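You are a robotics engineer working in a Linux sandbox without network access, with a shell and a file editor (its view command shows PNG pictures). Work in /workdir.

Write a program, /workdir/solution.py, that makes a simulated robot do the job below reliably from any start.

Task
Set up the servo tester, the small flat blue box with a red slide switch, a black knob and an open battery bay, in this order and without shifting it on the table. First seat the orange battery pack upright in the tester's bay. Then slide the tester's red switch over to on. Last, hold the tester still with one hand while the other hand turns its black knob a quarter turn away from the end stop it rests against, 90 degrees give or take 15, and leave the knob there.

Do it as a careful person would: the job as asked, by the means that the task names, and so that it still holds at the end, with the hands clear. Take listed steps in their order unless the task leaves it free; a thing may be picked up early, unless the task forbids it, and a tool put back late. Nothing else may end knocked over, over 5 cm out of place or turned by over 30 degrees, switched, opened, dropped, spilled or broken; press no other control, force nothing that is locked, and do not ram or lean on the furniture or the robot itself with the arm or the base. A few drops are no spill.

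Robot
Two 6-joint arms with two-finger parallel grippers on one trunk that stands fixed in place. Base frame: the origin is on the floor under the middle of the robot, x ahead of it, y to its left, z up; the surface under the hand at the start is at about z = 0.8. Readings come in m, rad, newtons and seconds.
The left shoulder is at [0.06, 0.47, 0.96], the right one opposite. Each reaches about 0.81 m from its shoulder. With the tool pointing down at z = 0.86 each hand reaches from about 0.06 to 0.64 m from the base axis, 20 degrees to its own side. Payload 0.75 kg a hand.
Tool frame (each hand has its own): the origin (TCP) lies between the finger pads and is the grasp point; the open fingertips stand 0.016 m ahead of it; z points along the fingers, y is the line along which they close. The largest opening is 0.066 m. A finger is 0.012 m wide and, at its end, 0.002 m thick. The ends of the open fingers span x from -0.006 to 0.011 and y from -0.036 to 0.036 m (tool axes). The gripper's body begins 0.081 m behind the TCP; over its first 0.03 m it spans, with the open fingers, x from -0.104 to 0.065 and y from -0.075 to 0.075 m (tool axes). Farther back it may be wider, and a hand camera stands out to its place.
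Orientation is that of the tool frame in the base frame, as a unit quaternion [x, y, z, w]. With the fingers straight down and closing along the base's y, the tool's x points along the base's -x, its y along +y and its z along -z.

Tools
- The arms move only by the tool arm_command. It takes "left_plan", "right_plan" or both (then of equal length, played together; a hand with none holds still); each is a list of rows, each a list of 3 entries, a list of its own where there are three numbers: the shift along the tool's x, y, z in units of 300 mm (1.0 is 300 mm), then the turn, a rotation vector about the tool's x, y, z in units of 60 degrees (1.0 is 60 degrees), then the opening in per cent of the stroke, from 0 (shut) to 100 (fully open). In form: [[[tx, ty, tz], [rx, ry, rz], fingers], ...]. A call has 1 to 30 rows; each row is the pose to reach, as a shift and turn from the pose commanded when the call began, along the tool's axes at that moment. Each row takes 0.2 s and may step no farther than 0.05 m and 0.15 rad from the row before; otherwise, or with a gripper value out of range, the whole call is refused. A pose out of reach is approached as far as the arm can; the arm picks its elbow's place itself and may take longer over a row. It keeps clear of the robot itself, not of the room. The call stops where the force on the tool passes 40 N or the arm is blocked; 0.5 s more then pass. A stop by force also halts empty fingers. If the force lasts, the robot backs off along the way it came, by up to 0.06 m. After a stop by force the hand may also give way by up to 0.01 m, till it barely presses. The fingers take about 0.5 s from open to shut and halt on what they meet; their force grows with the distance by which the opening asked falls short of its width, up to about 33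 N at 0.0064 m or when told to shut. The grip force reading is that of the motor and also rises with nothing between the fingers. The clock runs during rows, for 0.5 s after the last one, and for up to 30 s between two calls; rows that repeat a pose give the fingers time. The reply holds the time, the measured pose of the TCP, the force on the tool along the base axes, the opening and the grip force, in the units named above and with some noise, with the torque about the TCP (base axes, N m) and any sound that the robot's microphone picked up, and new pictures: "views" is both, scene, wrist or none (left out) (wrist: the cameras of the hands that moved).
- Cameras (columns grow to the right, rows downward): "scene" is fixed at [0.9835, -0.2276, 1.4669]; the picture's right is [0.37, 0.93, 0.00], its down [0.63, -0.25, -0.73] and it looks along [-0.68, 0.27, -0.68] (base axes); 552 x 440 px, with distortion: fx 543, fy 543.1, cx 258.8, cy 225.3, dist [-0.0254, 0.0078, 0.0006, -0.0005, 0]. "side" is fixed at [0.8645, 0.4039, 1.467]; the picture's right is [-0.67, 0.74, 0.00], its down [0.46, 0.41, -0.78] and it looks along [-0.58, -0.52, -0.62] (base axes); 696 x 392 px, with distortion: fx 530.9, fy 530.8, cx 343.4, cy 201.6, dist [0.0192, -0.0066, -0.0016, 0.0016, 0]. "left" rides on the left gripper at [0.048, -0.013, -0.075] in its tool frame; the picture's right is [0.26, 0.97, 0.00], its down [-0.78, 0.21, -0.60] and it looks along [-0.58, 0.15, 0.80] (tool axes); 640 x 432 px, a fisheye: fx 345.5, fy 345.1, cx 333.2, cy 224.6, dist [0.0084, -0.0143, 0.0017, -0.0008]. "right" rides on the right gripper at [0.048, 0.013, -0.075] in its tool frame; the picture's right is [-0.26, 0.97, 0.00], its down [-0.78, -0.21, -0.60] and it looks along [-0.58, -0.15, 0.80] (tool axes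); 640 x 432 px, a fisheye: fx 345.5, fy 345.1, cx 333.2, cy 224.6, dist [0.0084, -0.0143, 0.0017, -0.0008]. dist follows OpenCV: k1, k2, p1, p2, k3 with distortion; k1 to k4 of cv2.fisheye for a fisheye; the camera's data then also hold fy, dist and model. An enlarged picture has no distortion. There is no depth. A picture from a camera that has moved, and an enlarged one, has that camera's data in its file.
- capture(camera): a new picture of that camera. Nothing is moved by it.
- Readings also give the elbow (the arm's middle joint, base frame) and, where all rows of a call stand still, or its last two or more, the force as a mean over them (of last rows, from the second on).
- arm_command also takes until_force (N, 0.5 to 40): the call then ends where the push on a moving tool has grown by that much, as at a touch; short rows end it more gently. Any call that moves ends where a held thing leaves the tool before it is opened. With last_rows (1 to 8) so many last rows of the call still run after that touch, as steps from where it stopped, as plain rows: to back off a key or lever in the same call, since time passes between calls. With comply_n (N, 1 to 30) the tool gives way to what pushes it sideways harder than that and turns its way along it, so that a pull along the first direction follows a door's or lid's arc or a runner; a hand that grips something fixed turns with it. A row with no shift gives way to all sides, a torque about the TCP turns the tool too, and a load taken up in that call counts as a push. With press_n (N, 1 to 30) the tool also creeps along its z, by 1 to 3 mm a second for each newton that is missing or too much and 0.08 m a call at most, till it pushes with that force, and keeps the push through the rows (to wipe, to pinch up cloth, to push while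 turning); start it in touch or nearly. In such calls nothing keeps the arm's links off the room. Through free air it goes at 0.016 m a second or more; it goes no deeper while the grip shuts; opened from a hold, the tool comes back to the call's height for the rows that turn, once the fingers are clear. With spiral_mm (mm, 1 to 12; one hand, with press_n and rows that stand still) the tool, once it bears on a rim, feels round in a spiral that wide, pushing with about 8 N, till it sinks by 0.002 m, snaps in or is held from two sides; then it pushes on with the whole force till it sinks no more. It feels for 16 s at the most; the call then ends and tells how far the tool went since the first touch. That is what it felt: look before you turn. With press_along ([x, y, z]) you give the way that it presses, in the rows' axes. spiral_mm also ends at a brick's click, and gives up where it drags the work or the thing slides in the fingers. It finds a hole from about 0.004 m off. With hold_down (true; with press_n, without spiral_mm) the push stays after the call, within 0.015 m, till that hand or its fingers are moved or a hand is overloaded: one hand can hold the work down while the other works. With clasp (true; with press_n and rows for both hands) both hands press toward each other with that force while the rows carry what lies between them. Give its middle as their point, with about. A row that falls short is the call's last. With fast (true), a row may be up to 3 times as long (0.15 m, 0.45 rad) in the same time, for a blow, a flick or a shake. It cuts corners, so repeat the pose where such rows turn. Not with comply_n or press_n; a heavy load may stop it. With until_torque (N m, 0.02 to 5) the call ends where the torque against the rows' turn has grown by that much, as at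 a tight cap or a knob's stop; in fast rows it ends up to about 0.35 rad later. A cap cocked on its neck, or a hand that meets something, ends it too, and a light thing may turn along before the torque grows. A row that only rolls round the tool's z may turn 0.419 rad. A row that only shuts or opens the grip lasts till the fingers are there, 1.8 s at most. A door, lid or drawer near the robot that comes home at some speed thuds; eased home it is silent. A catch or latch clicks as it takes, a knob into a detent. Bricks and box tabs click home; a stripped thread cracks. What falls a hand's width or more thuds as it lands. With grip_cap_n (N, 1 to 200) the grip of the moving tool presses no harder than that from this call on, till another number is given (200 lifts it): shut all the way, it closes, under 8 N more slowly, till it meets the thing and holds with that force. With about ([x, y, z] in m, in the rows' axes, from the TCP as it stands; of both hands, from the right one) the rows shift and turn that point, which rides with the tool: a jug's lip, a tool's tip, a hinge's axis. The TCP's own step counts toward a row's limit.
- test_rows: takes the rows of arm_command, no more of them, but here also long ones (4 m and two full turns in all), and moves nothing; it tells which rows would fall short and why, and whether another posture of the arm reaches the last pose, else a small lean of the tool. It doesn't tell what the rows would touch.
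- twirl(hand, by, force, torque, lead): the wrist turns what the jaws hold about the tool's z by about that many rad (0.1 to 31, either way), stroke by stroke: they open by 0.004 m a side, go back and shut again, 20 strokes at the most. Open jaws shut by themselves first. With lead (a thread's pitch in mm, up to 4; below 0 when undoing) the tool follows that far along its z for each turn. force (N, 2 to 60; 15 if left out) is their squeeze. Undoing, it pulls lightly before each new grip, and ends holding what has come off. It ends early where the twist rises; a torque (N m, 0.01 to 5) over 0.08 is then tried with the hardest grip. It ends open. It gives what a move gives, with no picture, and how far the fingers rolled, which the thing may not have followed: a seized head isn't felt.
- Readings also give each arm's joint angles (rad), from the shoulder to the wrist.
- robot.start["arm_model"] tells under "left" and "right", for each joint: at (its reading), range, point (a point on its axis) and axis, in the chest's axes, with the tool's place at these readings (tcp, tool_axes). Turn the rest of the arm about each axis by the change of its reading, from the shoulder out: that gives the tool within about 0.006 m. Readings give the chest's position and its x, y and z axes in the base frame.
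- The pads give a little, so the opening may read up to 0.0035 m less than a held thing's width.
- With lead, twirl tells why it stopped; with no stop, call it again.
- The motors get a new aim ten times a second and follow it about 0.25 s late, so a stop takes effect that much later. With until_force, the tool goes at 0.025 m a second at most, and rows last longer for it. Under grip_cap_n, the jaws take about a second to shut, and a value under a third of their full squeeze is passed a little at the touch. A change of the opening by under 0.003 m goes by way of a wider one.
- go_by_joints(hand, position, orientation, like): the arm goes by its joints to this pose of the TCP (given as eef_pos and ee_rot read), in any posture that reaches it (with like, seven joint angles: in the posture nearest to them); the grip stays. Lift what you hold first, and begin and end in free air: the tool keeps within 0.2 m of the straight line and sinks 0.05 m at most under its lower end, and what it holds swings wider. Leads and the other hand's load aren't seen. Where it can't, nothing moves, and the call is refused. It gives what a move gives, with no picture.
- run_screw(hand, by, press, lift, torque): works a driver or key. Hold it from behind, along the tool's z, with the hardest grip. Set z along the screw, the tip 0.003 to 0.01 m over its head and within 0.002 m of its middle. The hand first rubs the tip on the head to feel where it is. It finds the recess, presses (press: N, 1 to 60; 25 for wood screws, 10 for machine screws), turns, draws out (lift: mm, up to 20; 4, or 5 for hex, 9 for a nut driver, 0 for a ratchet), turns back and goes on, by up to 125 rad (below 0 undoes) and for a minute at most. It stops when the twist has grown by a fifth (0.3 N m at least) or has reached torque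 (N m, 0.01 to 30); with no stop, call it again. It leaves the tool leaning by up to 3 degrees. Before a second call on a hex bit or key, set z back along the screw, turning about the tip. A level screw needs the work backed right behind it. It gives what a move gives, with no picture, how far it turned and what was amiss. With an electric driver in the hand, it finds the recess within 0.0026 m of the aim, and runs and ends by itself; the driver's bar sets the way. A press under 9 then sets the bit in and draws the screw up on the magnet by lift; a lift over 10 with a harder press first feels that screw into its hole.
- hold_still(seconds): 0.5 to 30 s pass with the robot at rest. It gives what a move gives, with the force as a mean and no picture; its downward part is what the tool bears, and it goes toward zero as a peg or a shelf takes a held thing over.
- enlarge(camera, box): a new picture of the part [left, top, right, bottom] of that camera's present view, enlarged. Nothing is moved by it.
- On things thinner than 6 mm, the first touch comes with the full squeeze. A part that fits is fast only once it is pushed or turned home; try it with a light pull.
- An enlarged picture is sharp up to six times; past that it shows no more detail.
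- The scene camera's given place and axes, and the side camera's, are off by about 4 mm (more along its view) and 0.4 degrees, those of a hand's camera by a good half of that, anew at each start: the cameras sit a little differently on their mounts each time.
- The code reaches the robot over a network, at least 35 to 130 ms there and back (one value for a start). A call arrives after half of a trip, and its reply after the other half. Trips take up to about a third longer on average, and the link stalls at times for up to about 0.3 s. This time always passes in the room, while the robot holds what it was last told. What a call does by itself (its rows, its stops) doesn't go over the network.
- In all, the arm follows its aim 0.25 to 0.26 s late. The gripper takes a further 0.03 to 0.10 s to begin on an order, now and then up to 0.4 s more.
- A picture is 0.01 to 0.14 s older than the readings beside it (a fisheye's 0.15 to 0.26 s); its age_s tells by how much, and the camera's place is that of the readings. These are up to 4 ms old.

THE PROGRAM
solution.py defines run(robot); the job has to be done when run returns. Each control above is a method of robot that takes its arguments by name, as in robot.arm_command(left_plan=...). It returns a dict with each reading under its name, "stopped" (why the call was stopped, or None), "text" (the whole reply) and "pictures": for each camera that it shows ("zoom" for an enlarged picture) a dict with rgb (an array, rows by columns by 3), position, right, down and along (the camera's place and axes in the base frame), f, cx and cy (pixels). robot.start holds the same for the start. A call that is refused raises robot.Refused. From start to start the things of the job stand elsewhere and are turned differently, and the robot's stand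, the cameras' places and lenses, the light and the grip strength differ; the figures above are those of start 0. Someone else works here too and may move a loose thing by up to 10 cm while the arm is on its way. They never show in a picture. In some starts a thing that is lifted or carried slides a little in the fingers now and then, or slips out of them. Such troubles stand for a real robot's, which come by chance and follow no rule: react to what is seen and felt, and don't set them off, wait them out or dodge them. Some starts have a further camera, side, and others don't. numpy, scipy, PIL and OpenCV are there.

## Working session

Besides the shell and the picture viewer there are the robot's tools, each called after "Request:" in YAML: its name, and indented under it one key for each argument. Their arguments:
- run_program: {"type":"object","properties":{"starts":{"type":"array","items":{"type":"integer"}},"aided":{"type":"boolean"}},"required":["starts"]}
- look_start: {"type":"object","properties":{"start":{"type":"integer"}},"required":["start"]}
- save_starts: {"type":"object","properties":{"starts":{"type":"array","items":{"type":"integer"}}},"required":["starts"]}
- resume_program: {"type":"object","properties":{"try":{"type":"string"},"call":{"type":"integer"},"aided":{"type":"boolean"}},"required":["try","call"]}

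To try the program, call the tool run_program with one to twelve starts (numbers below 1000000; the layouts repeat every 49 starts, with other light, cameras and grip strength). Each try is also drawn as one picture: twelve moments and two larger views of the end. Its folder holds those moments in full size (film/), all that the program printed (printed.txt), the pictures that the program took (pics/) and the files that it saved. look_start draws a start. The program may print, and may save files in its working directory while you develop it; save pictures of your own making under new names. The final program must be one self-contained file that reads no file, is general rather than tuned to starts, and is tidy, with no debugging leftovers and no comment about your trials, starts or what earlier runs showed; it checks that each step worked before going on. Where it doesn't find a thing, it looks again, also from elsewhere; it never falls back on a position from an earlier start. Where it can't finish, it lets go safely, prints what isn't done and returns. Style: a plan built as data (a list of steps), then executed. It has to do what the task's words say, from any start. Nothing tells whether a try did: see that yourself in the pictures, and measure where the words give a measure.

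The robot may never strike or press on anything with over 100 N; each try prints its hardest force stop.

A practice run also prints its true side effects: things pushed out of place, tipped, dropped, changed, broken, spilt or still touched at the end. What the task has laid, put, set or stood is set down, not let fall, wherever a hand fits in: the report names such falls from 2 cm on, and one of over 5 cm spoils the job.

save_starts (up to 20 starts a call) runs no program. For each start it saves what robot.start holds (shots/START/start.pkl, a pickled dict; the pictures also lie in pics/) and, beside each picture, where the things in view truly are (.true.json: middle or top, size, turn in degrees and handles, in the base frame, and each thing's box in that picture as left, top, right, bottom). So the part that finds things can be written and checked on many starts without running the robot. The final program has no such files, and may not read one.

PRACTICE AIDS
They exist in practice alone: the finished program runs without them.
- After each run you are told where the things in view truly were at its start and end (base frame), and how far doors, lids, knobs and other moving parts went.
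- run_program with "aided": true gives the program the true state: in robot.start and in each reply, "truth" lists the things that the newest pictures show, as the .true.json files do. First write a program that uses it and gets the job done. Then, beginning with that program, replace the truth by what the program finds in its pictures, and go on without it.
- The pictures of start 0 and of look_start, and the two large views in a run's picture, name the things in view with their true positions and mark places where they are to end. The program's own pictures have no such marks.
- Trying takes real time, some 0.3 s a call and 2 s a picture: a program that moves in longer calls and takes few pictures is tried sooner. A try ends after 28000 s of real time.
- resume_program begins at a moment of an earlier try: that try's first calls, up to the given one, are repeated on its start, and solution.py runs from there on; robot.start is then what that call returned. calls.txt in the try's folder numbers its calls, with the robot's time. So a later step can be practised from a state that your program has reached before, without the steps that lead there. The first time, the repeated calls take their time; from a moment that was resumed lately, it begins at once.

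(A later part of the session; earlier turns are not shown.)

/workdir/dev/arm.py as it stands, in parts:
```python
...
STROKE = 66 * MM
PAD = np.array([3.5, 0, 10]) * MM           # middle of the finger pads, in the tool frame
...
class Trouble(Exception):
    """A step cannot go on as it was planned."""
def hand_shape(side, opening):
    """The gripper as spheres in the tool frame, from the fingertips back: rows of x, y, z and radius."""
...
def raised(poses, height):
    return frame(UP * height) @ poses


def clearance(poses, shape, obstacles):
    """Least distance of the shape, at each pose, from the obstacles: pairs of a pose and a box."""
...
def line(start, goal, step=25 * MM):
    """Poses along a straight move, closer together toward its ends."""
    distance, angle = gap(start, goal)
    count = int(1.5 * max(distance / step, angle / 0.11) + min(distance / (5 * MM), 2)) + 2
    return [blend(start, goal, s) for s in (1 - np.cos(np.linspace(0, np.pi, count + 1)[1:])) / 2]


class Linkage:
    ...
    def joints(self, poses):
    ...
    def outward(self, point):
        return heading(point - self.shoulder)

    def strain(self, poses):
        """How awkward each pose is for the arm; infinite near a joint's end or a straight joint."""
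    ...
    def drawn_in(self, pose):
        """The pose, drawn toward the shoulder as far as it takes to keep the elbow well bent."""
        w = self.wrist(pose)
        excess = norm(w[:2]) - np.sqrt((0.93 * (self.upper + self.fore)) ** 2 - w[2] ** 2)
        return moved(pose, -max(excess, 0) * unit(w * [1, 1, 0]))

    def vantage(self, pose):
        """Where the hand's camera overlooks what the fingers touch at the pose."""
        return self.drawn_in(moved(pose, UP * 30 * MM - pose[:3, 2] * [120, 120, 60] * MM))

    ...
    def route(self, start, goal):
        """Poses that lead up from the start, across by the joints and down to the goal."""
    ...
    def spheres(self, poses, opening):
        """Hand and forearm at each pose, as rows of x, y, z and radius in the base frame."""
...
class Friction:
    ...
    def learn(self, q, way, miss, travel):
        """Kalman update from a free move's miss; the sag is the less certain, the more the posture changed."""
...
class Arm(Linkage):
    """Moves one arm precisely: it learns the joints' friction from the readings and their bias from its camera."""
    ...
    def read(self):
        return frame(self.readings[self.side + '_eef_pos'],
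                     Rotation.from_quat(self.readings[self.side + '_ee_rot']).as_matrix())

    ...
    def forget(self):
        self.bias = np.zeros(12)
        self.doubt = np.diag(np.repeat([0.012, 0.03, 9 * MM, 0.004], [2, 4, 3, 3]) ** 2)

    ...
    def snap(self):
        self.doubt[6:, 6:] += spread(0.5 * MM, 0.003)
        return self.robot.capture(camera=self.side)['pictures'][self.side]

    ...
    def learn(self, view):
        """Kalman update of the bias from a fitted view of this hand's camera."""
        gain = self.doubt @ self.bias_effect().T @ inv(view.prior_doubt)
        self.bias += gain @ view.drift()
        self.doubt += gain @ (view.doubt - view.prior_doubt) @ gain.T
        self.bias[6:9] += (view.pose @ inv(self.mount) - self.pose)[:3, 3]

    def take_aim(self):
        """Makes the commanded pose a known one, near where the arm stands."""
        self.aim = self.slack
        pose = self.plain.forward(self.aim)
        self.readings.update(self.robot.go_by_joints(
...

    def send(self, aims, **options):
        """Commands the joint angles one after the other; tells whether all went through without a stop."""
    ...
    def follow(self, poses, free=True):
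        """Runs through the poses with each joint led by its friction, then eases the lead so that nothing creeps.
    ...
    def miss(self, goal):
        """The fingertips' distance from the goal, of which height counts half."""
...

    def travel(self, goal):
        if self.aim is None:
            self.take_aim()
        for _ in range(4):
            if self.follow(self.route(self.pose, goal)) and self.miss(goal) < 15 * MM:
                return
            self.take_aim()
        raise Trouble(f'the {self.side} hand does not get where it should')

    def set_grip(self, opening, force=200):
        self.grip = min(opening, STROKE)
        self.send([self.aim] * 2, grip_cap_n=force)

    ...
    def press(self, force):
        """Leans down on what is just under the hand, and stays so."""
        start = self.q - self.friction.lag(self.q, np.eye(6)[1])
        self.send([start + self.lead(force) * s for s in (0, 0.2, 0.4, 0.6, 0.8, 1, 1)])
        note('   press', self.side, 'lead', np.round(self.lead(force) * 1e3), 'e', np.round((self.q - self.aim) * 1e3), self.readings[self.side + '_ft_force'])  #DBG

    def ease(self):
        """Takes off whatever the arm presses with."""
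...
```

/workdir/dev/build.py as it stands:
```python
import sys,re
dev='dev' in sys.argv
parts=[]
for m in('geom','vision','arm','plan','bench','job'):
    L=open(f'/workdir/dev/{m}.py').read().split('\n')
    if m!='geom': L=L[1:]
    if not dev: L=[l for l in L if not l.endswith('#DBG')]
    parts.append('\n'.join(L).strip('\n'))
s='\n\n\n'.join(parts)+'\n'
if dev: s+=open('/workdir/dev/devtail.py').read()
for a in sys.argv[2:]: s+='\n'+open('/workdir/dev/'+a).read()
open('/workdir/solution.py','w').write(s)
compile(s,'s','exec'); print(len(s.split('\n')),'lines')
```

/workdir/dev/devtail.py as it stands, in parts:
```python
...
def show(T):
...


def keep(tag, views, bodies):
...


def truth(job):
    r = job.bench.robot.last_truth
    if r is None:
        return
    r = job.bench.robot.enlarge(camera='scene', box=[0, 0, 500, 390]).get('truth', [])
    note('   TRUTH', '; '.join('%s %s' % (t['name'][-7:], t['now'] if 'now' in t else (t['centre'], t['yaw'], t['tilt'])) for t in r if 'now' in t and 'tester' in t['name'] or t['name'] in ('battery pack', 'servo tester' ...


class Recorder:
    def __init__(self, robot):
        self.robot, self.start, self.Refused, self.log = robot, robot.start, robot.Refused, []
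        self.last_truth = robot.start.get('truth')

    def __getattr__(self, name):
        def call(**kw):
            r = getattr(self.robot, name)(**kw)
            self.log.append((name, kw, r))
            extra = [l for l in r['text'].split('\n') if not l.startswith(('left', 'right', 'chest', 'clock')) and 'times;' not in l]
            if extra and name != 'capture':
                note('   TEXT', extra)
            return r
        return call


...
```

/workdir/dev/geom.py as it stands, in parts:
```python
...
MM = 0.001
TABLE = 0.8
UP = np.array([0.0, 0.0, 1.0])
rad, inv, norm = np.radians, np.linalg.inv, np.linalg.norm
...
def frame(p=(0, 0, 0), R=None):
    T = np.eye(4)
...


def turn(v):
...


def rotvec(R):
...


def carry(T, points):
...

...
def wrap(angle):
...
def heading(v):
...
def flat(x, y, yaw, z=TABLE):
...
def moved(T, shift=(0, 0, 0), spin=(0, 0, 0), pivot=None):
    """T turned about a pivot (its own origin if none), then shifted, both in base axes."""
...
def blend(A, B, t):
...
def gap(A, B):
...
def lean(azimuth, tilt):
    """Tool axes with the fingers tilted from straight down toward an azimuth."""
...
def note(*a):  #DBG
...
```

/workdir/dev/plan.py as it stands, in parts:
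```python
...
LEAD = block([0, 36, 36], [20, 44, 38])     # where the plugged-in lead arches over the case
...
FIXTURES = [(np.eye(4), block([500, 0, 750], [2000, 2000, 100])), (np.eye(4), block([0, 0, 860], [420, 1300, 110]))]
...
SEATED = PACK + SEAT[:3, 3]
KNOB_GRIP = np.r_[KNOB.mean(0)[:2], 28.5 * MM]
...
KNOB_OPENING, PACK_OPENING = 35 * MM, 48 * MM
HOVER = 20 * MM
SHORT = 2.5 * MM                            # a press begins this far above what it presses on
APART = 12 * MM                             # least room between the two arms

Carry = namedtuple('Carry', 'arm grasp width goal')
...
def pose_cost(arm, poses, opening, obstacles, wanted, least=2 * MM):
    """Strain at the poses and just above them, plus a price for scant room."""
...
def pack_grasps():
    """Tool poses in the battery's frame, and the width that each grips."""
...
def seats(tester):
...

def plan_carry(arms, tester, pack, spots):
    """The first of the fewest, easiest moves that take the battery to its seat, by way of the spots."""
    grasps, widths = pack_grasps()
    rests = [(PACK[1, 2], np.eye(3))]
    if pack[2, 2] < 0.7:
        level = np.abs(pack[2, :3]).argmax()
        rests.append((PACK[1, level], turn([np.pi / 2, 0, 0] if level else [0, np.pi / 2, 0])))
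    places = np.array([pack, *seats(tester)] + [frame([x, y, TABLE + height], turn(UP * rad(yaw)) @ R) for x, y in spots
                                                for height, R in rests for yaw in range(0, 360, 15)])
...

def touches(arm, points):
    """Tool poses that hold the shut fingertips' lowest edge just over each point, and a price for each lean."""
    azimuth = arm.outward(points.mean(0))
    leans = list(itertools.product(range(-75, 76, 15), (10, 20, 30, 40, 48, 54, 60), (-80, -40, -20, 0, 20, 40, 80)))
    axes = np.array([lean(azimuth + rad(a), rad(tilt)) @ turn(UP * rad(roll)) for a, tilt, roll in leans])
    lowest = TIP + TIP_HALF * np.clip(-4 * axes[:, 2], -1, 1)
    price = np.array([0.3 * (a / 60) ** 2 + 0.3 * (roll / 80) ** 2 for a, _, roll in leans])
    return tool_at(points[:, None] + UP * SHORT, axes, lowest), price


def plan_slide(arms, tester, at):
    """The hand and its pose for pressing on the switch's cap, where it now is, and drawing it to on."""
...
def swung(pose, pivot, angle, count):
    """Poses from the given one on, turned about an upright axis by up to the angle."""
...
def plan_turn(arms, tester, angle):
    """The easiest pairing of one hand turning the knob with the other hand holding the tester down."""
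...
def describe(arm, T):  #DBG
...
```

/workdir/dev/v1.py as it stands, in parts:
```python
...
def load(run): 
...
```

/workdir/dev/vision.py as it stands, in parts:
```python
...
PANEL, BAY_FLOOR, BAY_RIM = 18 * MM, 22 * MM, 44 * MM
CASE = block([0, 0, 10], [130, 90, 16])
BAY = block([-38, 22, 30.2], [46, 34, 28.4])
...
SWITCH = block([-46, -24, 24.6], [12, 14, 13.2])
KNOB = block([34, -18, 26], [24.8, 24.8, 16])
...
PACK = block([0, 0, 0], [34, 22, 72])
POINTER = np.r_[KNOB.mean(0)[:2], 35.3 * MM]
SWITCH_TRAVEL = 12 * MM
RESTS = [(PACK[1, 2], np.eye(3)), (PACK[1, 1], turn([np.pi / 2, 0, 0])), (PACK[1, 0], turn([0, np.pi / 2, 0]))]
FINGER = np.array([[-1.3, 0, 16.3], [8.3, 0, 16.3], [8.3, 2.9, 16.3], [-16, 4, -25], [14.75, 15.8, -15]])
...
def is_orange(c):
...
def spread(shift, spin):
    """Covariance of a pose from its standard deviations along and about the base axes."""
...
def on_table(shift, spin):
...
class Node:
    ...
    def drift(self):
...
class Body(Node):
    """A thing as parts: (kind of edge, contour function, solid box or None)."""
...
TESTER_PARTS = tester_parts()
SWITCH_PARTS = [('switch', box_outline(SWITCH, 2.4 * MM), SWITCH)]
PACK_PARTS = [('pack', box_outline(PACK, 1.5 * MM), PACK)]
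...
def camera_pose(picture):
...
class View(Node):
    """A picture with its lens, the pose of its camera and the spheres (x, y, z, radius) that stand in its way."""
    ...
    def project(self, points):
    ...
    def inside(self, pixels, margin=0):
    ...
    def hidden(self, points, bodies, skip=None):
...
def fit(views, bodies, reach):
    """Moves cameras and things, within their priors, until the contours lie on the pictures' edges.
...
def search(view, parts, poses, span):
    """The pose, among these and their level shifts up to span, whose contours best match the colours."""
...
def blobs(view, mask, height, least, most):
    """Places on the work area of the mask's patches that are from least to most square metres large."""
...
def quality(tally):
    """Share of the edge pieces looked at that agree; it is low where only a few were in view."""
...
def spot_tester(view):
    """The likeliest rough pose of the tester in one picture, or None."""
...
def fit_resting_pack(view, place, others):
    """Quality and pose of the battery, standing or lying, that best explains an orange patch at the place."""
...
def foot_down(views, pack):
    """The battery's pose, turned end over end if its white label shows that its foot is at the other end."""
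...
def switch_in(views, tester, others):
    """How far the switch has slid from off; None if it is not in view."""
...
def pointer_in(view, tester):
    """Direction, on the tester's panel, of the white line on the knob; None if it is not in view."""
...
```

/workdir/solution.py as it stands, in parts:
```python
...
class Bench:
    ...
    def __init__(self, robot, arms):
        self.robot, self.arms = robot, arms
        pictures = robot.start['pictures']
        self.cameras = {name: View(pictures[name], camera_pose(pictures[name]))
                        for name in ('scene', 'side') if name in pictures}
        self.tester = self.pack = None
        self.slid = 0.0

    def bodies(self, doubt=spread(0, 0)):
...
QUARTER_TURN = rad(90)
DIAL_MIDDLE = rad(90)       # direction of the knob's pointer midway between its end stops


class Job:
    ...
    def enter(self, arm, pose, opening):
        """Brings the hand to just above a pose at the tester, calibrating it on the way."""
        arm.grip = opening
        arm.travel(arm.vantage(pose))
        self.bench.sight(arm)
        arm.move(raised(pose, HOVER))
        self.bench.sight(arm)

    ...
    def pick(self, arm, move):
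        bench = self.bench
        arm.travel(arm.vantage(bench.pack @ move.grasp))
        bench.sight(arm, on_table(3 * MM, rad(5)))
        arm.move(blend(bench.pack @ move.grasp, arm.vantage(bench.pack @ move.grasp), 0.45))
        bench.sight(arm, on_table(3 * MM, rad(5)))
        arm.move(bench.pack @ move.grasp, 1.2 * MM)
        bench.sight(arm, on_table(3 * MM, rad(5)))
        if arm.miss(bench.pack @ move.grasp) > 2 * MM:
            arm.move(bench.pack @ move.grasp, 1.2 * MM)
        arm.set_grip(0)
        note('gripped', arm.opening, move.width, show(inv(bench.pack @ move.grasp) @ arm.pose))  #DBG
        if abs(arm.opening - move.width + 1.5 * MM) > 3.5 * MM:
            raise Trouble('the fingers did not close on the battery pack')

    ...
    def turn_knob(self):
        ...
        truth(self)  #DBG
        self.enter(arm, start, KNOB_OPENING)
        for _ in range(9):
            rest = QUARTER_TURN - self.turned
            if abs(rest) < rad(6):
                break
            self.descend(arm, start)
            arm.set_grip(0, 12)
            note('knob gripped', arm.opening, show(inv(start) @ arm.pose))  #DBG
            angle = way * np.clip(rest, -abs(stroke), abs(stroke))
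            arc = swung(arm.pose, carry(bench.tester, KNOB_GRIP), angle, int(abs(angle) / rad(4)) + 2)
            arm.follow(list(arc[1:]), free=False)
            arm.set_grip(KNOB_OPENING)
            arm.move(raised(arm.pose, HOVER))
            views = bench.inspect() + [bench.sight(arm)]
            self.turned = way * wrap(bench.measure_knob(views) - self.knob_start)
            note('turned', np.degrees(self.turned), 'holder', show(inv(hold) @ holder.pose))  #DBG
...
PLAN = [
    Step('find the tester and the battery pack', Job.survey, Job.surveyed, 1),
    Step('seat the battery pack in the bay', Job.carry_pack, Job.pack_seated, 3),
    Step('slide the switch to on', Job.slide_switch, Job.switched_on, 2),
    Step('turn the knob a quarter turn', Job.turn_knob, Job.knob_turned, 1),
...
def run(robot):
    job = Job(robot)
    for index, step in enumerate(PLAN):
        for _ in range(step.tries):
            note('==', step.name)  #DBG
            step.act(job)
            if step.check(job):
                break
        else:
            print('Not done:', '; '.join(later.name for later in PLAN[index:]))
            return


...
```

Request:
save_starts:
  starts: [49,50,51,52,53,54,98,99,100,101,102,103,490,491,492,493,494,49001,49002,490003]

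```text
shots/49: start.pkl, pics/000_scene.true.json, pics/000_right.true.json, pics/000_left.true.json, pics/000_side.true.json
shots/50: start.pkl, pics/000_scene.true.json, pics/000_right.true.json, pics/000_left.true.json, pics/000_side.true.json
shots/51: start.pkl, pics/000_scene.true.json, pics/000_right.true.json, pics/000_left.true.json, pics/000_side.true.json
shots/52: start.pkl, pics/000_scene.true.json, pics/000_right.true.json, pics/000_left.true.json, pics/000_side.true.json
shots/53: start.pkl, pics/000_scene.true.json, pics/000_right.true.json, pics/000_left.true.json, pics/000_side.true.json
shots/54: start.pkl, pics/000_scene.true.json, pics/000_right.true.json, pics/000_left.true.json, pics/000_side.true.json
shots/98: start.pkl, pics/000_scene.true.json, pics/000_right.true.json, pics/000_left.true.json, pics/000_side.true.json
shots/99: start.pkl, pics/000_scene.true.json, pics/000_right.true.json, pics/000_left.true.json, pics/000_side.true.json
shots/100: start.pkl, pics/000_scene.true.json, pics/000_right.true.json, pics/000_left.true.json, pics/000_side.true.json
shots/101: start.pkl, pics/000_scene.true.json, pics/000_right.true.json, pics/000_left.true.json, pics/000_side.true.json
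shots/102: start.pkl, pics/000_scene.true.json, pics/000_right.true.json, pics/000_left.true.json, pics/000_side.true.json
shots/103: start.pkl, pics/000_scene.true.json, pics/000_right.true.json, pics/000_left.true.json, pics/000_side.true.json
shots/490: start.pkl, pics/000_scene.true.json, pics/000_right.true.json, pics/000_left.true.json, pics/000_side.true.json
shots/491: start.pkl, pics/000_scene.true.json, pics/000_right.true.json, pics/000_left.true.json, pics/000_side.true.json
shots/492: start.pkl, pics/000_scene.true.json, pics/000_right.true.json, pics/000_left.true.json, pics/000_side.true.json
shots/493: start.pkl, pics/000_scene.true.json, pics/000_right.true.json, pics/000_left.true.json, pics/000_side.true.json
shots/494: start.pkl, pics/000_scene.true.json, pics/000_right.true.json, pics/000_left.true.json, pics/000_side.true.json
shots/49001: start.pkl, pics/000_scene.true.json, pics/000_right.true.json, pics/000_left.true.json, pics/000_side.true.json
shots/49002: start.pkl, pics/000_scene.true.json, pics/000_right.true.json, pics/000_left.true.json, pics/000_side.true.json
shots/490003: start.pkl, pics/000_scene.true.json, pics/000_right.true.json, pics/000_left.true.json, pics/000_side.true.json
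```

```bash
cd /workdir/dev; cat > bench.py <<'E'
from plan import *
# ------------------------------------------------------------------ keeping track of the things

GOOD = 0.3                                  # least quality of a fit that is believed
LOOKOUTS = [(0.3, 0.05), (0.36, 0.3), (0.5, 0.2)]   # where a hand looks from, mirrored for the right one


class Bench:
    """What is known of the tester, its controls and the battery pack, kept up to date from pictures."""

    def __init__(self, robot, arms):
        self.robot, self.arms = robot, arms
        pictures = robot.start['pictures']
        self.cameras = {name: View(pictures[name], camera_pose(pictures[name]))
                        for name in ('scene', 'side') if name in pictures}
        self.tester = self.pack = self.pointer = None
        self.seated, self.slid = False, 0.0

    def bodies(self):
        return [Body(TESTER_PARTS, self.tester), Body(SWITCH_PARTS, self.tester @ frame([self.slid, 0, 0]))]

    def pack_in_bay(self):
        return [Body([(None, None, SEATED)], self.tester)] if self.seated else []

    def hands(self):
        return np.vstack([arm.spheres(arm.pose, arm.opening) for arm in self.arms])

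    def overviews(self):
        """Names and pictures of the fixed cameras, then of the hands' cameras from several places."""
        for name, camera in self.cameras.items():
            yield name, View(self.robot.capture(camera=name)['pictures'][name], camera.pose, blinds=self.hands())
        for arm in self.arms:
            for other in self.arms:
                other.park()
            for x, y in LOOKOUTS:
                place = np.array([x, y * np.sign(arm.shoulder[1]), 1.05])
                arm.travel(arm.drawn_in(frame(place, lean(arm.outward(place), 0))))
                yield arm.side, View(arm.snap(), arm.pose @ arm.mount, blinds=self.hands())

    def closeups(self, point, radius, names=None):
        """Enlarged pictures of a place from the fixed cameras that have it in view."""
        views = []
        for name in names or self.cameras:
            camera = self.cameras[name]
            middle, half = camera.project(point), camera.picture['f'] * radius / norm(point - camera.pose[:3, 3])
            if camera.inside(middle, -half / 3):
                box = np.clip([middle - half, middle + half], 0, camera.rgb.shape[1::-1]).astype(int).ravel()
                picture = self.robot.enlarge(camera=name, box=box.tolist())['pictures']['zoom']
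                views.append(View(picture, camera.pose, blinds=self.hands()))
        return views

    def closer(self, name, view, point, radius):
        return (self.closeups(point, radius, [name]) if name in self.cameras else []) or [view]

    def find_tester(self):
        """Finds the tester anywhere on the table, and makes the fixed cameras agree on where it is."""
        found = {}
        for count, (name, view) in enumerate(self.overviews(), 1):
            rough = spot_tester(view)
            if rough is not None:
                view, = self.closer(name, view, rough[:3, 3] + UP * PANEL, 90 * MM)
                view = View(view.picture, view.pose, spread(4 * MM, rad(0.4)), blinds=self.hands())
                tester = Body(TESTER_PARTS, rough, on_table(20 * MM, rad(10)))
                if quality(fit([view], [tester], 10 * MM)) > GOOD + 0.1:
                    found[name] = tester.pose, view.pose
                note('tester in', name, '%.2f' % quality(fit([view], [tester], MM)), show(tester.pose))  #DBG
            if found and count >= len(self.cameras):
                break
        else:
            raise Trouble('the tester is not to be seen')
        poses = [tester for tester, _ in found.values()]
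        self.tester = blend(poses[0], poses[-1], 0.5)
        for name in found.keys() & self.cameras.keys():
            self.cameras[name].pose = self.tester @ inv(found[name][0]) @ found[name][1]

    def find_pack(self):
        """Finds the battery pack standing or lying anywhere on the table."""
        for name, overview in self.overviews():
            for place in blobs(overview, is_orange(overview.rgb), TABLE + 0.025, 3e-4, 5e-3):
                view, = self.closer(name, overview, place, 70 * MM)
                score, pose = fit_resting_pack(view, place, self.bodies())
                note('pack in', name, '%.2f' % score, pose is not None and show(pose))  #DBG
                if score > GOOD + 0.1:
                    standing = abs(pose[2, 2]) > 0.7
                    self.pack = pose if standing else foot_down([view] + self.closeups(pose[:3, 3], 70 * MM), pose)
                    keep('found', [view], [Body(PACK_PARTS, self.pack)])  #DBG
                    return
        raise Trouble('the battery pack is not to be seen')

    def inspect(self):
        """Looks at the tester closely with the fixed cameras, notes where it is and gives the pictures."""
        views = self.closeups(self.tester[:3, 3] + UP * 35 * MM, 90 * MM)
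        tester = Body(TESTER_PARTS, self.tester, on_table(4 * MM, rad(3)))
        tally = fit(views, [tester] + self.pack_in_bay(), 6 * MM)[:, 0]
        note('inspect', tally.tolist(), show(inv(self.tester) @ tester.pose))  #DBG
        if quality(tally) > GOOD:
            self.tester = tester.pose
        elif tally[:, 1].sum() > 60:
            raise Trouble('the tester is not where it was')
        return views

    def read_controls(self, views):
        """Notes how the switch and the knob stand, as far as the pictures show them."""
        slid = switch_in(views, self.tester, self.bodies()[:1] + self.pack_in_bay())
        point = carry(self.tester, [POINTER])
        angles = [pointer_in(view, self.tester) for view in views if not view.hidden(point, self.pack_in_bay())[0]]
        angles = [angle for angle in angles if angle is not None]
        note('controls', slid if slid is None else round(slid * 1e3, 1), np.round(np.degrees(angles), 1))  #DBG
        if slid is not None:
            self.slid = slid
        if angles:
            self.pointer = np.median([DIAL_MIDDLE + wrap(angle - DIAL_MIDDLE) for angle in angles])

    def review(self):
        """Brings everything up to date while the hands are out of the way."""
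        views = self.inspect()
        seat = seats(self.tester)[0]
        pack = Body(PACK_PARTS, seat, spread([1.5 * MM, 1.5 * MM, 4 * MM], rad(3)))
        tally = fit(views, [pack] + self.bodies(), 6 * MM)[:, 0]
        distance, angle = gap(seat, pack.pose)
        note('seated?', tally.tolist(), show(inv(seat) @ pack.pose))  #DBG
        keep('review', views, [pack] + self.bodies())  #DBG
        if tally[:, 1].sum() > 15:
            self.seated = quality(tally) > GOOD and distance < 4 * MM and angle < rad(8)
        if self.seated:
            self.pack = seat
        self.read_controls(views)

    def register(self, arm, bodies, target):
        """Fits a new picture of the hand's camera to the bodies that a function makes; the target must show."""
        picture, options = arm.snap(), []
        for guided in (False, True):
            view, things = arm.view(picture, self.hands()), bodies()
            apparent = search(view, things[target].parts, [things[target].pose], 27 * MM)[1] if guided else None
            if apparent is not None:
                view.pose = moved(view.pose, (things[target].pose - apparent)[:3, 3])
            options.append((quality(fit([view], things, 10 * MM)[0, target]), view, things))
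        score, view, things = max(options, key=lambda option: option[0])
        surprise = view.drift() @ inv(view.prior_doubt) @ view.drift()
        note('sight', arm.side, ['%.2f' % o[0] for o in options], np.round(view.drift() * [1e3, 1e3, 1e3, 57, 57, 57], 1), 'surprise %.0f' % surprise, 'sd', np.round(np.sqrt(np.diag(view.doubt))[:3] * 1e3, 1), 'pack', show(inv(things[-1].prior) @ things[-1].pose))  #DBG
        keep('sight', [view], things)  #DBG
        if score < GOOD or surprise > 120:
            raise Trouble(f"the {'battery pack' if target else 'tester'} is not where it was")
        arm.learn(view)
        return view, things[target].pose

    def sight_tester(self, arm):
        """Calibrates the arm on the tester as its camera sees it, and gives the picture."""
        return self.register(arm, lambda: self.bodies() + self.pack_in_bay(), 0)[0]

    def sight_pack(self, arm, doubt):
        """Measures where the resting battery is, as the hand's camera sees it."""
        self.pack = self.register(arm, lambda: self.bodies() + [Body(PACK_PARTS, self.pack, doubt)], 2)[1]

    def track_pack(self, arm, expected, at_bay):
        """Measures where the battery in the hand is; at the bay the fixed cameras see it and the tester too."""
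        views = [arm.view(arm.snap(), self.hands())]
        if at_bay:
            views += self.closeups(expected[:3, 3] - UP * 25 * MM, 90 * MM)
        pack = Body(PACK_PARTS, expected, spread(4 * MM, rad(6)))
        tally = fit(views, [pack] + self.bodies(), 10 * MM)
        note('track', tally[:, 0].tolist(), 'tester', tally[:, 1].tolist(), show(inv(expected) @ pack.pose), 'sd', np.round(np.sqrt(np.diag(pack.doubt)) * [1e3, 1e3, 1e3, 57, 57, 57], 1), 'view', np.round(views[0].drift() * [1e3, 1e3, 1e3, 57, 57, 57], 1))  #DBG
        keep('track', views, [pack] + self.bodies())  #DBG
        if at_bay and tally[:, 1, 1].sum() > 60 and quality(tally[:, 1]) < GOOD:
            raise Trouble('the tester is not where it was')
        if quality(tally[:, 0]) < GOOD:
            raise Trouble('the battery pack is not in the hand as it should be')
        arm.learn(views[0])
        self.pack = pack.pose

    def free_spots(self):
        """Places within both hands' reach where the table is bare, with no lead across it."""
        spots = np.array([flat(x, y, 0) for x in (0.36, 0.42, 0.48) for y in (-0.12, -0.06, 0, 0.06, 0.12)])
        spots = spots[clearance(spots, np.zeros((1, 4)), [(self.tester, CASE), (self.tester, LEAD)]) > 60 * MM]
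        patch = np.array([(x, y, 0) for x in range(-30, 31) for y in range(-30, 31) if np.hypot(x, y) < 30]) * MM
        bare = np.ones(len(spots), bool)
        for view in self.closeups(spots[:, :3, 3].mean(0), 0.2, ['scene']):
            colours = view.colours(view.project(spots[:, None, :3, 3] + patch))
            bare = (colours[..., 1] < 0.62 * colours[..., 0]).sum(1) < 5
        note('spots', spots[:, :2, 3].tolist(), bare)  #DBG
        return spots[bare if bare.any() else slice(None), :2, 3]
E
cat > job.py <<'E'
from bench import *
# ------------------------------------------------------------------ the job

QUARTER_TURN = rad(90)


class Job:
    """The steps' actions and checks, and the way back to order after trouble."""

    def __init__(self, robot):
        readings = dict(robot.start)
        self.arms = [Arm(robot, side, readings) for side in ('left', 'right')]
        self.bench = Bench(robot, self.arms)
        self.troubles = Trouble, robot.Refused
        self.down = []              # the arms that work among the things, in the order that they came
        self.held = None            # how a hand holds the battery pack, with where it was taken from as its goal
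        self.end_stop = None        # direction of the knob's pointer at the start
        self.slides = 0
        self.lost = False

    def perform(self, step):
        """Works at a step until its check passes. After trouble the hands withdraw and all is looked over anew."""
        for _ in range(step.tries):
            if not self.lost and step.done(self):
                break
            note('==', 'recover' if self.lost else step.name)  #DBG
            try:
                (Job.recover if self.lost else step.act)(self)
                self.lost = False
            except self.troubles as trouble:
                print(f'While trying to {step.name}: {trouble}.')
                self.lost = True
            truth(self)  #DBG
        return not self.lost and step.done(self)

    # ---- coming and going

    def enter(self, arm, pose, opening):
        """Brings the hand to just above a pose at the tester, calibrating it on the way."""
        self.down.append(arm)
        arm.grip = opening
        arm.travel(arm.vantage(pose))
        self.bench.sight_tester(arm)
        arm.move(raised(pose, HOVER))
        self.bench.sight_tester(arm)

    def descend(self, arm, pose):
        arm.move(raised(pose, 9 * MM), 2 * MM)
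        arm.move(pose, 1.2 * MM)
        if arm.miss(pose) > 4 * MM:
            raise Trouble(f'the {arm.side} hand does not get down to its place')

    def leave(self, arm):
        """Lifts a hand off what it works at, back to its vantage. Only the battery pack stays held."""
        carrying = self.holding() is arm
        arm.ease()
        if not carrying and arm.opening > arm.grip + 5 * MM:
            arm.set_grip(arm.opening + 14 * MM)
        pose = arm.pose
        lifted = raised(pose, 32 * MM if carrying else HOVER)
        arm.follow(line(pose, lifted) + line(lifted, arm.vantage(pose)))
        self.down.remove(arm)

    def withdraw(self):
        """Parks both hands, the last to come first."""
        for arm in sorted(self.arms, key=lambda arm: -self.down.index(arm) if arm in self.down else -2):
            if arm in self.down:
                self.leave(arm)
            arm.park()

    def holding(self):
        """The arm that still holds the battery pack, if any."""
        if self.held and self.held.arm.opening < 12 * MM:
            self.held = None
        return self.held and self.held.arm

    def look_over(self):
        self.withdraw()
        self.bench.review()
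        if not self.bench.seated and not self.holding():
            self.bench.find_pack()

    def recover(self):
        self.withdraw()
        for arm in self.arms:
            arm.forget()
        self.bench.find_tester()
        self.look_over()

    def let_go(self):
        """Stands a held battery pack back where it came from, and clears the hands."""
        for act in (self.withdraw, lambda: self.holding() and self.put(self.held.goal, False), self.withdraw):
            try:
                act()
            except self.troubles as trouble:
                print(f'While letting go: {trouble}.')

    # ---- survey

    def survey(self):
        self.withdraw()
        self.bench.find_tester()
        self.look_over()

    def surveyed(self):
        return self.bench.pack is not None

    # ---- battery pack

    def carry_pack(self):
        """Takes the battery pack to the bay, or else to a spot where it can be grasped better."""
        bench = self.bench
        if not self.holding():
            self.pick(*plan_carry(self.arms, bench.tester, bench.pack, bench.free_spots))
        else:
            self.held.arm.travel(self.held.arm.vantage(bench.tester @ frame(UP * 0.1, self.held.arm.pose[:3, :3])))
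        move, to_seat = plan_carry(self.arms, bench.tester, bench.pack, bench.free_spots, self.held)
        self.put(move.goal, to_seat)
        self.look_over()

    def pick(self, move, to_seat):
        bench, arm, planned = self.bench, move.arm, self.bench.pack
        self.down.append(arm)
        arm.grip = STROKE
        if to_seat:
            arm.travel(arm.vantage(raised(move.goal @ move.grasp, -45 * MM)))
            bench.sight_tester(arm)
        arm.travel(arm.vantage(planned @ move.grasp))
        bench.sight_pack(arm, on_table(8 * MM, rad(10)))
        for back in (0.4, 0, 0):
            distance, angle = gap(planned, bench.pack)
            if distance > 30 * MM or angle > rad(15):
                raise Trouble('the battery pack is not where it was')
            grasp = bench.pack @ move.grasp
            if arm.miss(grasp) > 1.5 * MM:
                arm.move(blend(grasp, arm.vantage(grasp), back), 1.0 if back else 1.5 * MM)
                bench.sight_pack(arm, on_table(3 * MM, rad(5)))
        arm.set_grip(0)
        note('gripped', arm.opening, move.width, show(inv(bench.pack @ move.grasp) @ arm.pose))  #DBG
        if abs(arm.opening - move.width + 1.5 * MM) > 3.5 * MM:
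            raise Trouble('the fingers did not close on the battery pack')
        self.held = Carry(arm, inv(bench.pack) @ arm.pose, move.width, bench.pack)

    def check_grasp(self, at_bay):
        """Measures anew how the battery pack sits in the hand."""
        arm = self.holding()
        if not arm:
            raise Trouble('the battery pack has slipped out of the fingers')
        self.bench.track_pack(arm, arm.pose @ inv(self.held.grasp), at_bay)
        self.held = self.held._replace(grasp=inv(self.bench.pack) @ arm.pose)

    def put(self, goal, at_bay):
        bench, arm = self.bench, self.held.arm
        if arm not in self.down:
            self.down.append(arm)
        depth = BAY_RIM - BAY_FLOOR if at_bay else 0
        arm.travel(arm.drawn_in(raised(goal, depth + 22 * MM) @ self.held.grasp), self.holding)
        self.check_grasp(at_bay)
        above = raised(goal, depth + 7 * MM)
        arm.move(raised(above, 7 * MM) @ self.held.grasp)
        for _ in range(4):
            arm.move(above @ self.held.grasp, (1 if at_bay else 3) * MM)
            self.check_grasp(at_bay)
            foot = carry(inv(above) @ bench.pack, -UP * PACK[1, 2])
            note('off', show(inv(above) @ bench.pack), np.round(foot * 1e3, 1))  #DBG
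            if not at_bay or norm(foot[:2]) < 1.2 * MM and gap(above, bench.pack)[1] < rad(2.5):
                break
        for height in (depth - 8 * MM, 2 * MM) if at_bay else (2 * MM,):
            pose = raised(goal, height) @ self.held.grasp
            arm.follow(line(arm.pose, pose, 8 * MM), free=False)
            note('lowered', show(inv(pose) @ arm.pose), np.round((arm.pose - pose)[:3, 3] * 1e3, 1))  #DBG
            if (arm.pose - pose)[2, 3] > 5.5 * MM:
                raise Trouble('the battery pack does not go down')
        arm.press(5)
        note('pressed', show(inv(goal) @ arm.pose @ inv(self.held.grasp)))  #DBG
        arm.ease()
        self.held = None
        self.leave(arm)
        bench.seated = at_bay

    def pack_seated(self):
        return self.bench.seated

    # ---- switch

    def slide_switch(self):
        """Presses on the switch's cap with shut fingertips and draws it along until it comes to its end."""
        bench = self.bench
        arm, pose = plan_slide(self.arms, bench.tester, bench.slid)
        self.enter(arm, pose, 0)
        self.descend(arm, pose)
        arm.press(6 + 3 * min(self.slides, 2))
        self.slides += 1
        note('on cap', show(inv(bench.tester) @ arm.pose), show(inv(bench.tester) @ pose))  #DBG
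        start, aim, way, rest = arm.pose, arm.aim, bench.tester[:3, 0], SWITCH_TRAVEL - bench.slid
        for ahead in np.arange(4 * MM, rest + 10 * MM, 2.5 * MM):
            arm.send([aim + arm.joints(moved(start, way * ahead)) - arm.joints(start)] * 2)
            note('   slide', round(ahead * 1e3, 1), np.round((arm.pose - start)[:3, 3] @ bench.tester[:3, :3] * 1e3, 1), np.round((arm.q - arm.aim) * 1e3), arm.readings[arm.side + '_ft_force'])  #DBG
            if (arm.pose - start)[:3, 3] @ way > rest - 0.7 * MM:
                break
        self.leave(arm)
        bench.read_controls([bench.sight_tester(arm)])
        self.look_over()

    def switched_on(self):
        return self.bench.slid > SWITCH_TRAVEL - 1.2 * MM

    # ---- knob

    def rest_of_turn(self):
        """The angle that the knob has yet to turn, counterclockwise from above."""
        return self.end_stop + np.sign(DIAL_MIDDLE - self.end_stop) * QUARTER_TURN - self.bench.pointer

    def turn_knob(self):
        """One hand holds the tester down while the other turns the knob, in as many strokes as it takes."""
        bench = self.bench
        if self.end_stop is None:
            self.end_stop = bench.pointer
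        arm, start, stroke, holder, hold = plan_turn(self.arms, bench.tester, self.rest_of_turn())
        self.enter(holder, hold, 0)
        self.descend(holder, hold)
        holder.press(8)
        note('holding', show(inv(bench.tester) @ holder.pose), show(inv(bench.tester) @ hold))  #DBG
        if (holder.pose - hold)[2, 3] < -SHORT - 4 * MM:
            raise Trouble('the holding hand has missed the tester')
        self.enter(arm, start, KNOB_OPENING)
        for _ in range(int(QUARTER_TURN / abs(stroke)) + 3):
            angle = np.clip(self.rest_of_turn(), -abs(stroke), abs(stroke))
            self.stroke(arm, start, angle, stroke)
            note('turned', np.degrees(self.end_stop - bench.pointer), 'holder', show(inv(hold) @ holder.pose))  #DBG
            truth(self)  #DBG
            if abs(self.rest_of_turn()) < rad(6):
                break
        self.look_over()

    def stroke(self, arm, start, angle, planned):
        """Grips the knob, turns it by the angle within the planned sweep, lets go and looks at it."""
        bench = self.bench
        axis = carry(bench.tester, KNOB_GRIP)
        first = moved(start, carry(bench.tester, KNOB_GRIP) - carry(start, PAD))
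        if angle * planned < 0:
            first = moved(first, spin=-UP * angle, pivot=axis)
        back = rotvec(first[:3, :3] @ arm.pose[:3, :3].T)[2]
        if abs(back) > rad(8):
            arm.follow(swung(arm.pose, axis, back, int(abs(back) / rad(7)) + 2)[1:])
        self.descend(arm, first)
        arm.set_grip(0, 12)
        note('knob gripped', arm.opening, show(inv(first) @ arm.pose))  #DBG
        if not 17 * MM < arm.opening < 28 * MM:
            raise Trouble('the fingers did not close on the knob')
        gripped = arm.pose
        arm.follow(swung(gripped, axis, angle, int(abs(angle) / rad(4)) + 2)[1:], free=False)
        bench.pointer += rotvec(arm.pose[:3, :3] @ gripped[:3, :3].T)[2]
        arm.set_grip(KNOB_OPENING)
        arm.move(raised(arm.pose, HOVER))
        bench.read_controls(bench.inspect() + [bench.sight_tester(arm)])

    def knob_turned(self):
        return self.end_stop is not None and abs(self.rest_of_turn()) < rad(9)


Step = namedtuple('Step', 'name act done tries')

PLAN = [
    Step('find the tester and the battery pack', Job.survey, Job.surveyed, 3),
    Step('seat the battery pack in the bay', Job.carry_pack, Job.pack_seated, 16),
    Step('slide the switch to on', Job.slide_switch, Job.switched_on, 7),
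    Step('turn the knob a quarter turn while holding the tester', Job.turn_knob, Job.knob_turned, 7),
]


def run(robot):
    job = Job(robot)
    if not all(job.perform(step) for step in PLAN):
        job.let_go()
    undone = [step.name for step in PLAN if not step.done(job)]
    print('Not done: ' + '; '.join(undone) + '.' if undone else 'All steps are done.')
E
python3 - <<'E'
s=open('vision.py').read()
s=s.replace("SWITCH_TRAVEL = 12 * MM\n","DIAL_MIDDLE = rad(90)                       # direction of the knob's pointer midway between its end stops\nSWITCH_TRAVEL = 12 * MM\n")
open('vision.py','w').write(s)
s=open('arm.py').read()
a=s.index("    def travel(self"); b=s.index("    def set_grip")
s=s[:a]+'''    def travel(self, goal, go_on=lambda: True):
        """Goes to the goal over the top of everything, as long as the function says to go on."""
        if self.aim is None:
            self.take_aim()
        for _ in range(4):
            if self.follow(self.route(self.pose, goal)) and self.miss(goal) < 15 * MM or not go_on():
                return
            self.take_aim()
        raise Trouble(f'the {self.side} hand does not get where it should')

    def park(self):
        if self.miss(self.home) > 30 * MM:
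            self.travel(self.home)

'''+s[b:]
open('arm.py','w').write(s)

s=open('plan.py').read()
a=s.index("def plan_carry"); b=s.index("def touches")
s=s[:a]+'''def plan_carry(arms, tester, pack, find_spots, held=None):
    """The first of the fewest, easiest moves that take the battery to its seat, and whether it ends there.

    Only if no single move will do are the spots asked for, where the battery can be set down between two."""
    grasps, widths = pack_grasps()
    if held:
        grasps, widths = np.concatenate([[held.grasp], grasps]), np.r_[held.width, widths]
    obstacles = [(tester, box) for box in (LEAD, BAY, CASE, KNOB, SWITCH)] + FIXTURES[1:]

    def costs(places, height=0.0):
        poses = places[:, None] @ grasps
        return np.hstack([np.maximum(pose_cost(arm, poses, PACK_OPENING, obstacles, 12 * MM), arm.strain(raised(poses, height)))
                          + np.where(clearance(poses, hand_shape(arm.side, PACK_OPENING), FIXTURES[:1]) < MM, np.inf, 0)
                          for arm in arms])

    first = costs(pack[None])[0]
    if held:
        first = np.where(np.arange(len(first)) == arms.index(held.arm) * len(grasps), 0, np.inf)
    places = seats(tester)
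    cost, to_go = 1.5 * costs(places, 40 * MM), np.zeros(2)
    if (first + cost).min() > 2 * REGRASP:
        rests = RESTS[:1] if pack[2, 2] > 0.7 else [RESTS[0], (-PACK[0] @ np.abs(pack[2, :3]), pack[:3, :3])]
        spots = np.array([frame([x, y, TABLE + height], turn(UP * rad(yaw)) @ R)
                          for x, y in find_spots() for height, R in rests for yaw in range(0, 360, 15)])
        places, cost = np.concatenate([places, spots]), np.vstack([cost, costs(spots)])
        to_go = np.r_[to_go, np.full(len(spots), np.inf)]
        for _ in range(3):
            to_go[2:] = (cost[2:] + (cost + to_go[:, None]).min(0)).min(1) + REGRASP
    total = first + cost + to_go[:, None]
    place, choice = np.unravel_index(total.argmin(), total.shape)
    if not np.isfinite(total[place, choice]):
        raise Trouble('no hand can bring the battery pack from where it is to the bay')
    k, g = divmod(choice, len(grasps))
    note('carry cost %.1f' % total.min(), describe(arms[k], pack @ grasps[g]), '>', describe(arms[k], places[place] @ grasps[g]), 'width', widths[g], 'seat' if place < 2 else places[place][:2, 3])  #DBG
    return Carry(arms[k], grasps[g], widths[g], places[place]), place < 2


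'''+s[b:]
s=s.replace("APART = 12 * MM ","REGRASP = 2.0                               # price of setting the battery down to grasp it anew\nAPART = 12 * MM ")
open('plan.py','w').write(s)

s=open('devtail.py').read()
a=s.index("def truth"); b=s.index("class Recorder")
s=s[:a]+'''def truth(job):
    r = job.bench.robot.last_truth
    if r is None:
        return
    note('   TRUTH', '; '.join('%s %s' % (t['name'][-7:], t['now'] if 'now' in t else (t['centre'], t['yaw'], t['tilt'])) for t in r if 'now' in t and 'tester' in t['name'] or t['name'] in ('battery pack', 'servo tester')))


'''+s[b:]
s=s.replace("            self.log.append((name, kw, r))\n","            self.log.append((name, kw, r))\n            if r.get('truth') and r.get('pictures'): self.last_truth = r['truth']\n")
open('devtail.py','w').write(s)
E
python3 build.py dev
```

```text
1581 lines
```

```bash
cd /workdir/dev; python3 - <<'E'
s=open('job.py').read()
def rep(a,b):
    global s
    assert a in s,a
    s=s.replace(a,b)
rep("        self.end_stop = None        # direction of the knob's pointer at the start\n","")
rep("(Job.recover if self.lost else step.act)(self)","(Job.survey if self.lost else step.act)(self)")
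rep('''    def recover(self):
        self.withdraw()
        for arm in self.arms:
            arm.forget()
        self.bench.find_tester()
        self.look_over()

''','')
rep('''        self.withdraw()
        self.bench.find_tester()
''','''        self.withdraw()
        for arm in self.arms:
            arm.forget()
        self.bench.find_tester()
''')
rep('''        if not self.holding():
            self.pick(*plan_carry(self.arms, bench.tester, bench.pack, bench.free_spots))
        else:
            self.held.arm.travel(self.held.arm.vantage(bench.tester @ frame(UP * 0.1, self.held.arm.pose[:3, :3])))
        move, to_seat = plan_carry(self.arms, bench.tester, bench.pack, bench.free_spots, self.held)
        self.put(move.goal, to_seat)
        self.look_over()

    def pick(self, move, to_seat):
        bench, arm, planned = self.bench, move.arm, self.bench.pack
        self.down.append(arm)
        arm.grip = STROKE
        if to_seat:
            arm.travel(arm.vantage(raised(move.goal @ move.grasp, -45 * MM)))
            bench.sight_tester(arm)
        arm.travel''','''        in_hand = self.holding()
        move, to_seat = plan_carry(self.arms, bench.tester, bench.pack, bench.free_spots, self.held)
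        arm = move.arm
        arm.grip = 0 if in_hand else STROKE
        self.down.append(arm)
        if to_seat:
            arm.travel(arm.vantage(raised(move.goal @ move.grasp, 0 if in_hand else -45 * MM)))
            bench.sight_tester(arm)
        if not in_hand:
            self.pick(move)
        self.put(move.goal, to_seat)
        self.look_over()

    def pick(self, move):
        bench, arm, planned = self.bench, move.arm, self.bench.pack
        arm.travel''')
rep('''        if arm not in self.down:
            self.down.append(arm)
        depth''','''        self.down = [arm]
        depth''')
rep('''        return self.end_stop + np.sign(DIAL_MIDDLE - self.end_stop) * QUARTER_TURN - self.bench.pointer''','''        bench = self.bench
        return bench.end_stop + np.sign(DIAL_MIDDLE - bench.end_stop) * QUARTER_TURN - bench.pointer''')
rep('''        if self.end_stop is None:
            self.end_stop = bench.pointer
''','''        if bench.pointer is None:
            raise Trouble("the knob's pointer is not to be seen")
''')
rep("np.degrees(self.end_stop - bench.pointer)","np.degrees(bench.end_stop - bench.pointer)")
rep("return self.end_stop is not None and","return self.bench.pointer is not None and")
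a=s.index("    def stroke(self"); b=s.index("    def knob_turned")
s=s[:a]+'''    def stroke(self, arm, start, angle, planned):
        """Grips the knob, turns it by the angle within the planned sweep, lets go, swings back and looks."""
        bench = self.bench
        axis = carry(bench.tester, KNOB_GRIP)
        start = moved(start, axis - carry(start, PAD))
        self.descend(arm, start if angle * planned > 0 else moved(start, spin=-UP * angle, pivot=axis))
        arm.set_grip(0, 12)
        note('knob gripped', arm.opening, show(inv(start) @ arm.pose))  #DBG
        if not 17 * MM < arm.opening < 28 * MM:
            raise Trouble('the fingers did not close on the knob')
        gripped = arm.pose
        arm.follow(swung(gripped, axis, angle, int(abs(angle) / rad(4)) + 2)[1:], free=False)
        bench.pointer += rotvec(arm.pose[:3, :3] @ gripped[:3, :3].T)[2]
        arm.set_grip(KNOB_OPENING)
        lifted = raised(arm.pose, HOVER)
        arm.follow(line(arm.pose, lifted) + line(lifted, raised(start, HOVER)))
        bench.read_controls(bench.inspect() + [bench.sight_tester(arm)])

'''+s[b:]
open('job.py','w').write(s)
s=open('bench.py').read()
rep("        self.tester = self.pack = self.pointer = None\n","        self.tester = self.pack = None\n        self.pointer = self.end_stop = None     # direction of the knob's pointer, now and when first seen\n")
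rep('''for angle in angles])
''','''for angle in angles])
        if self.end_stop is None:
            self.end_stop = self.pointer
''')
open('bench.py','w').write(s)
E
python3 build.py dev; cat > t_survey.py <<'E'
# offline: rough spotting + pack finding on start pictures (no zoom)
from v1 import *
import time
L=json.load(open('../layouts.json'))
for s in list(range(0,40,2))+[49,50,51,98,99,490,491]:
    st=pickle.load(open(f'../shots/{s}/start.pkl','rb')); l=L[str(s%49)]; o=str(s)
    for n in('scene','side'):
        v=View(st['pictures'][n],camera_pose(st['pictures'][n])); t0=time.time(); T=spot_tester(v)
        o+=' | '+('None' if T is None else '%3.0f %3.0f'%(norm(T[:2,3]-l['t'][:2])*1e3,np.degrees(wrap(heading(T[:3,0])-rad(l['t'][2])))))+' %.1fs'%(time.time()-t0)
        o+=' blobs '+str([round(norm(p[:2]-l['b'][:2])*1e3) for p in blobs(v,is_orange(v.rgb),TABLE+.025,3e-4,5e-3)])
    print(o,flush=True)
E
python3 t_survey.py
```

```text
1574 lines
0 |   4  -2 0.2s blobs [13] |   4  -2 0.2s blobs [9]
2 |   7   1 0.2s blobs [19] |   6   1 0.2s blobs [11, 498]
4 |   6  -3 0.2s blobs [17, 378] |   4   3 0.2s blobs [14]
6 |  10  -3 0.2s blobs [20] |   5  -3 0.2s blobs [9]
8 |   4   2 0.2s blobs [11] |   7   2 0.2s blobs [26, 343, 271]
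10 |  10  -1 0.2s blobs [13] |   3  -1 0.2s blobs [21]
12 |   1  -1 0.2s blobs [16] |   3  -1 0.2s blobs [15]
14 |   5  -1 0.2s blobs [22] |   9  -1 0.2s blobs [13]
16 |   8  -1 0.3s blobs [31] |   2  -1 0.3s blobs [18]
18 |  11  -2 0.2s blobs [21] |   1  -2 0.2s blobs [21, 360, 430]
20 |   7   0 0.3s blobs [12, 430] |   1   0 0.2s blobs [15, 411]
22 |   6  -2 0.2s blobs [10] |   8  -2 0.3s blobs [14]
24 |  13   1 0.2s blobs [31] |   0   1 0.3s blobs [12, 468]
26 |   7  -1 0.3s blobs [14] |   1  -1 0.2s blobs [14]
28 |  10   1 0.2s blobs [17, 532] |   5   1 0.2s blobs [7]
30 |   2   2 0.2s blobs [15] |   6   2 0.2s blobs [10]
32 |  14  -2 0.2s blobs [39] |  12  -2 0.2s blobs [33, 542]
34 |   5  -3 0.2s blobs [11] |   5   3 0.2s blobs [9]
36 |   7  -1 0.2s blobs [9] |   4  -1 0.2s blobs [21]
38 |  10  -1 0.2s blobs [14, 188, 387] |  10  -1 0.2s blobs [354, 33]
49 |   8  -2 0.2s blobs [23] |   1  -2 0.3s blobs [7, 422]
50 |   4   1 0.3s blobs [12] |   2   1 0.3s blobs [18, 521]
51 |   6   1 0.3s blobs [7] |   0   1 0.3s blobs [13]
98 |   9  -2 0.3s blobs [4] |   4  -2 0.3s blobs [11]
99 |   5   1 0.3s blobs [21, 496] |   3   1 0.3s blobs [13, 456]
490 |  15  -2 0.3s blobs [17] | None 0.3s blobs [4, 625, 227, 72]
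491 |  14   1 0.3s blobs [20] |   5   1 0.3s blobs [16]
```

```bash
cd /workdir/dev; python3 - <<'E'
s=open('bench.py').read()
a=s.index("        for name, overview in self.overviews():"); b=s.index("        raise Trouble('the battery pack is not to be seen')")
s=s[:a]+'''        for name, overview in self.overviews():
            options = [(GOOD + 0.1, None, None)]
            for place in blobs(overview, is_orange(overview.rgb), TABLE + 0.025, 3e-4, 5e-3):
                view, = self.closer(name, overview, place, 70 * MM)
                options.append((*fit_resting_pack(view, place, self.bodies()), view))
                note('pack in', name, '%.2f' % options[-1][0], options[-1][1] is not None and show(options[-1][1]))  #DBG
                if options[-1][0] > 2 * GOOD:
                    break
            _, pose, view = max(options, key=lambda option: option[0])
            if view:
                standing = pose[2, 2] > 0.7
                self.pack = pose if standing else foot_down([view] + self.closeups(pose[:3, 3], 70 * MM), pose)
                keep('found', [view], [Body(PACK_PARTS, self.pack)])  #DBG
                return
'''+s[b:]
open('bench.py','w').write(s)
E
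python3 build.py dev
cat > /workdir/p.sh <<'E'
#!/bin/bash
# print a run's log without the per-move lines
for r in "$@"; do for d in /workdir/runs/$r*; do echo "######## $d"; grep -v "^ *[0-9.]* [lr] n" $d/printed.txt | cut -c1-220; done; done
E
chmod +x /workdir/p.sh
```

```text
1578 lines
```

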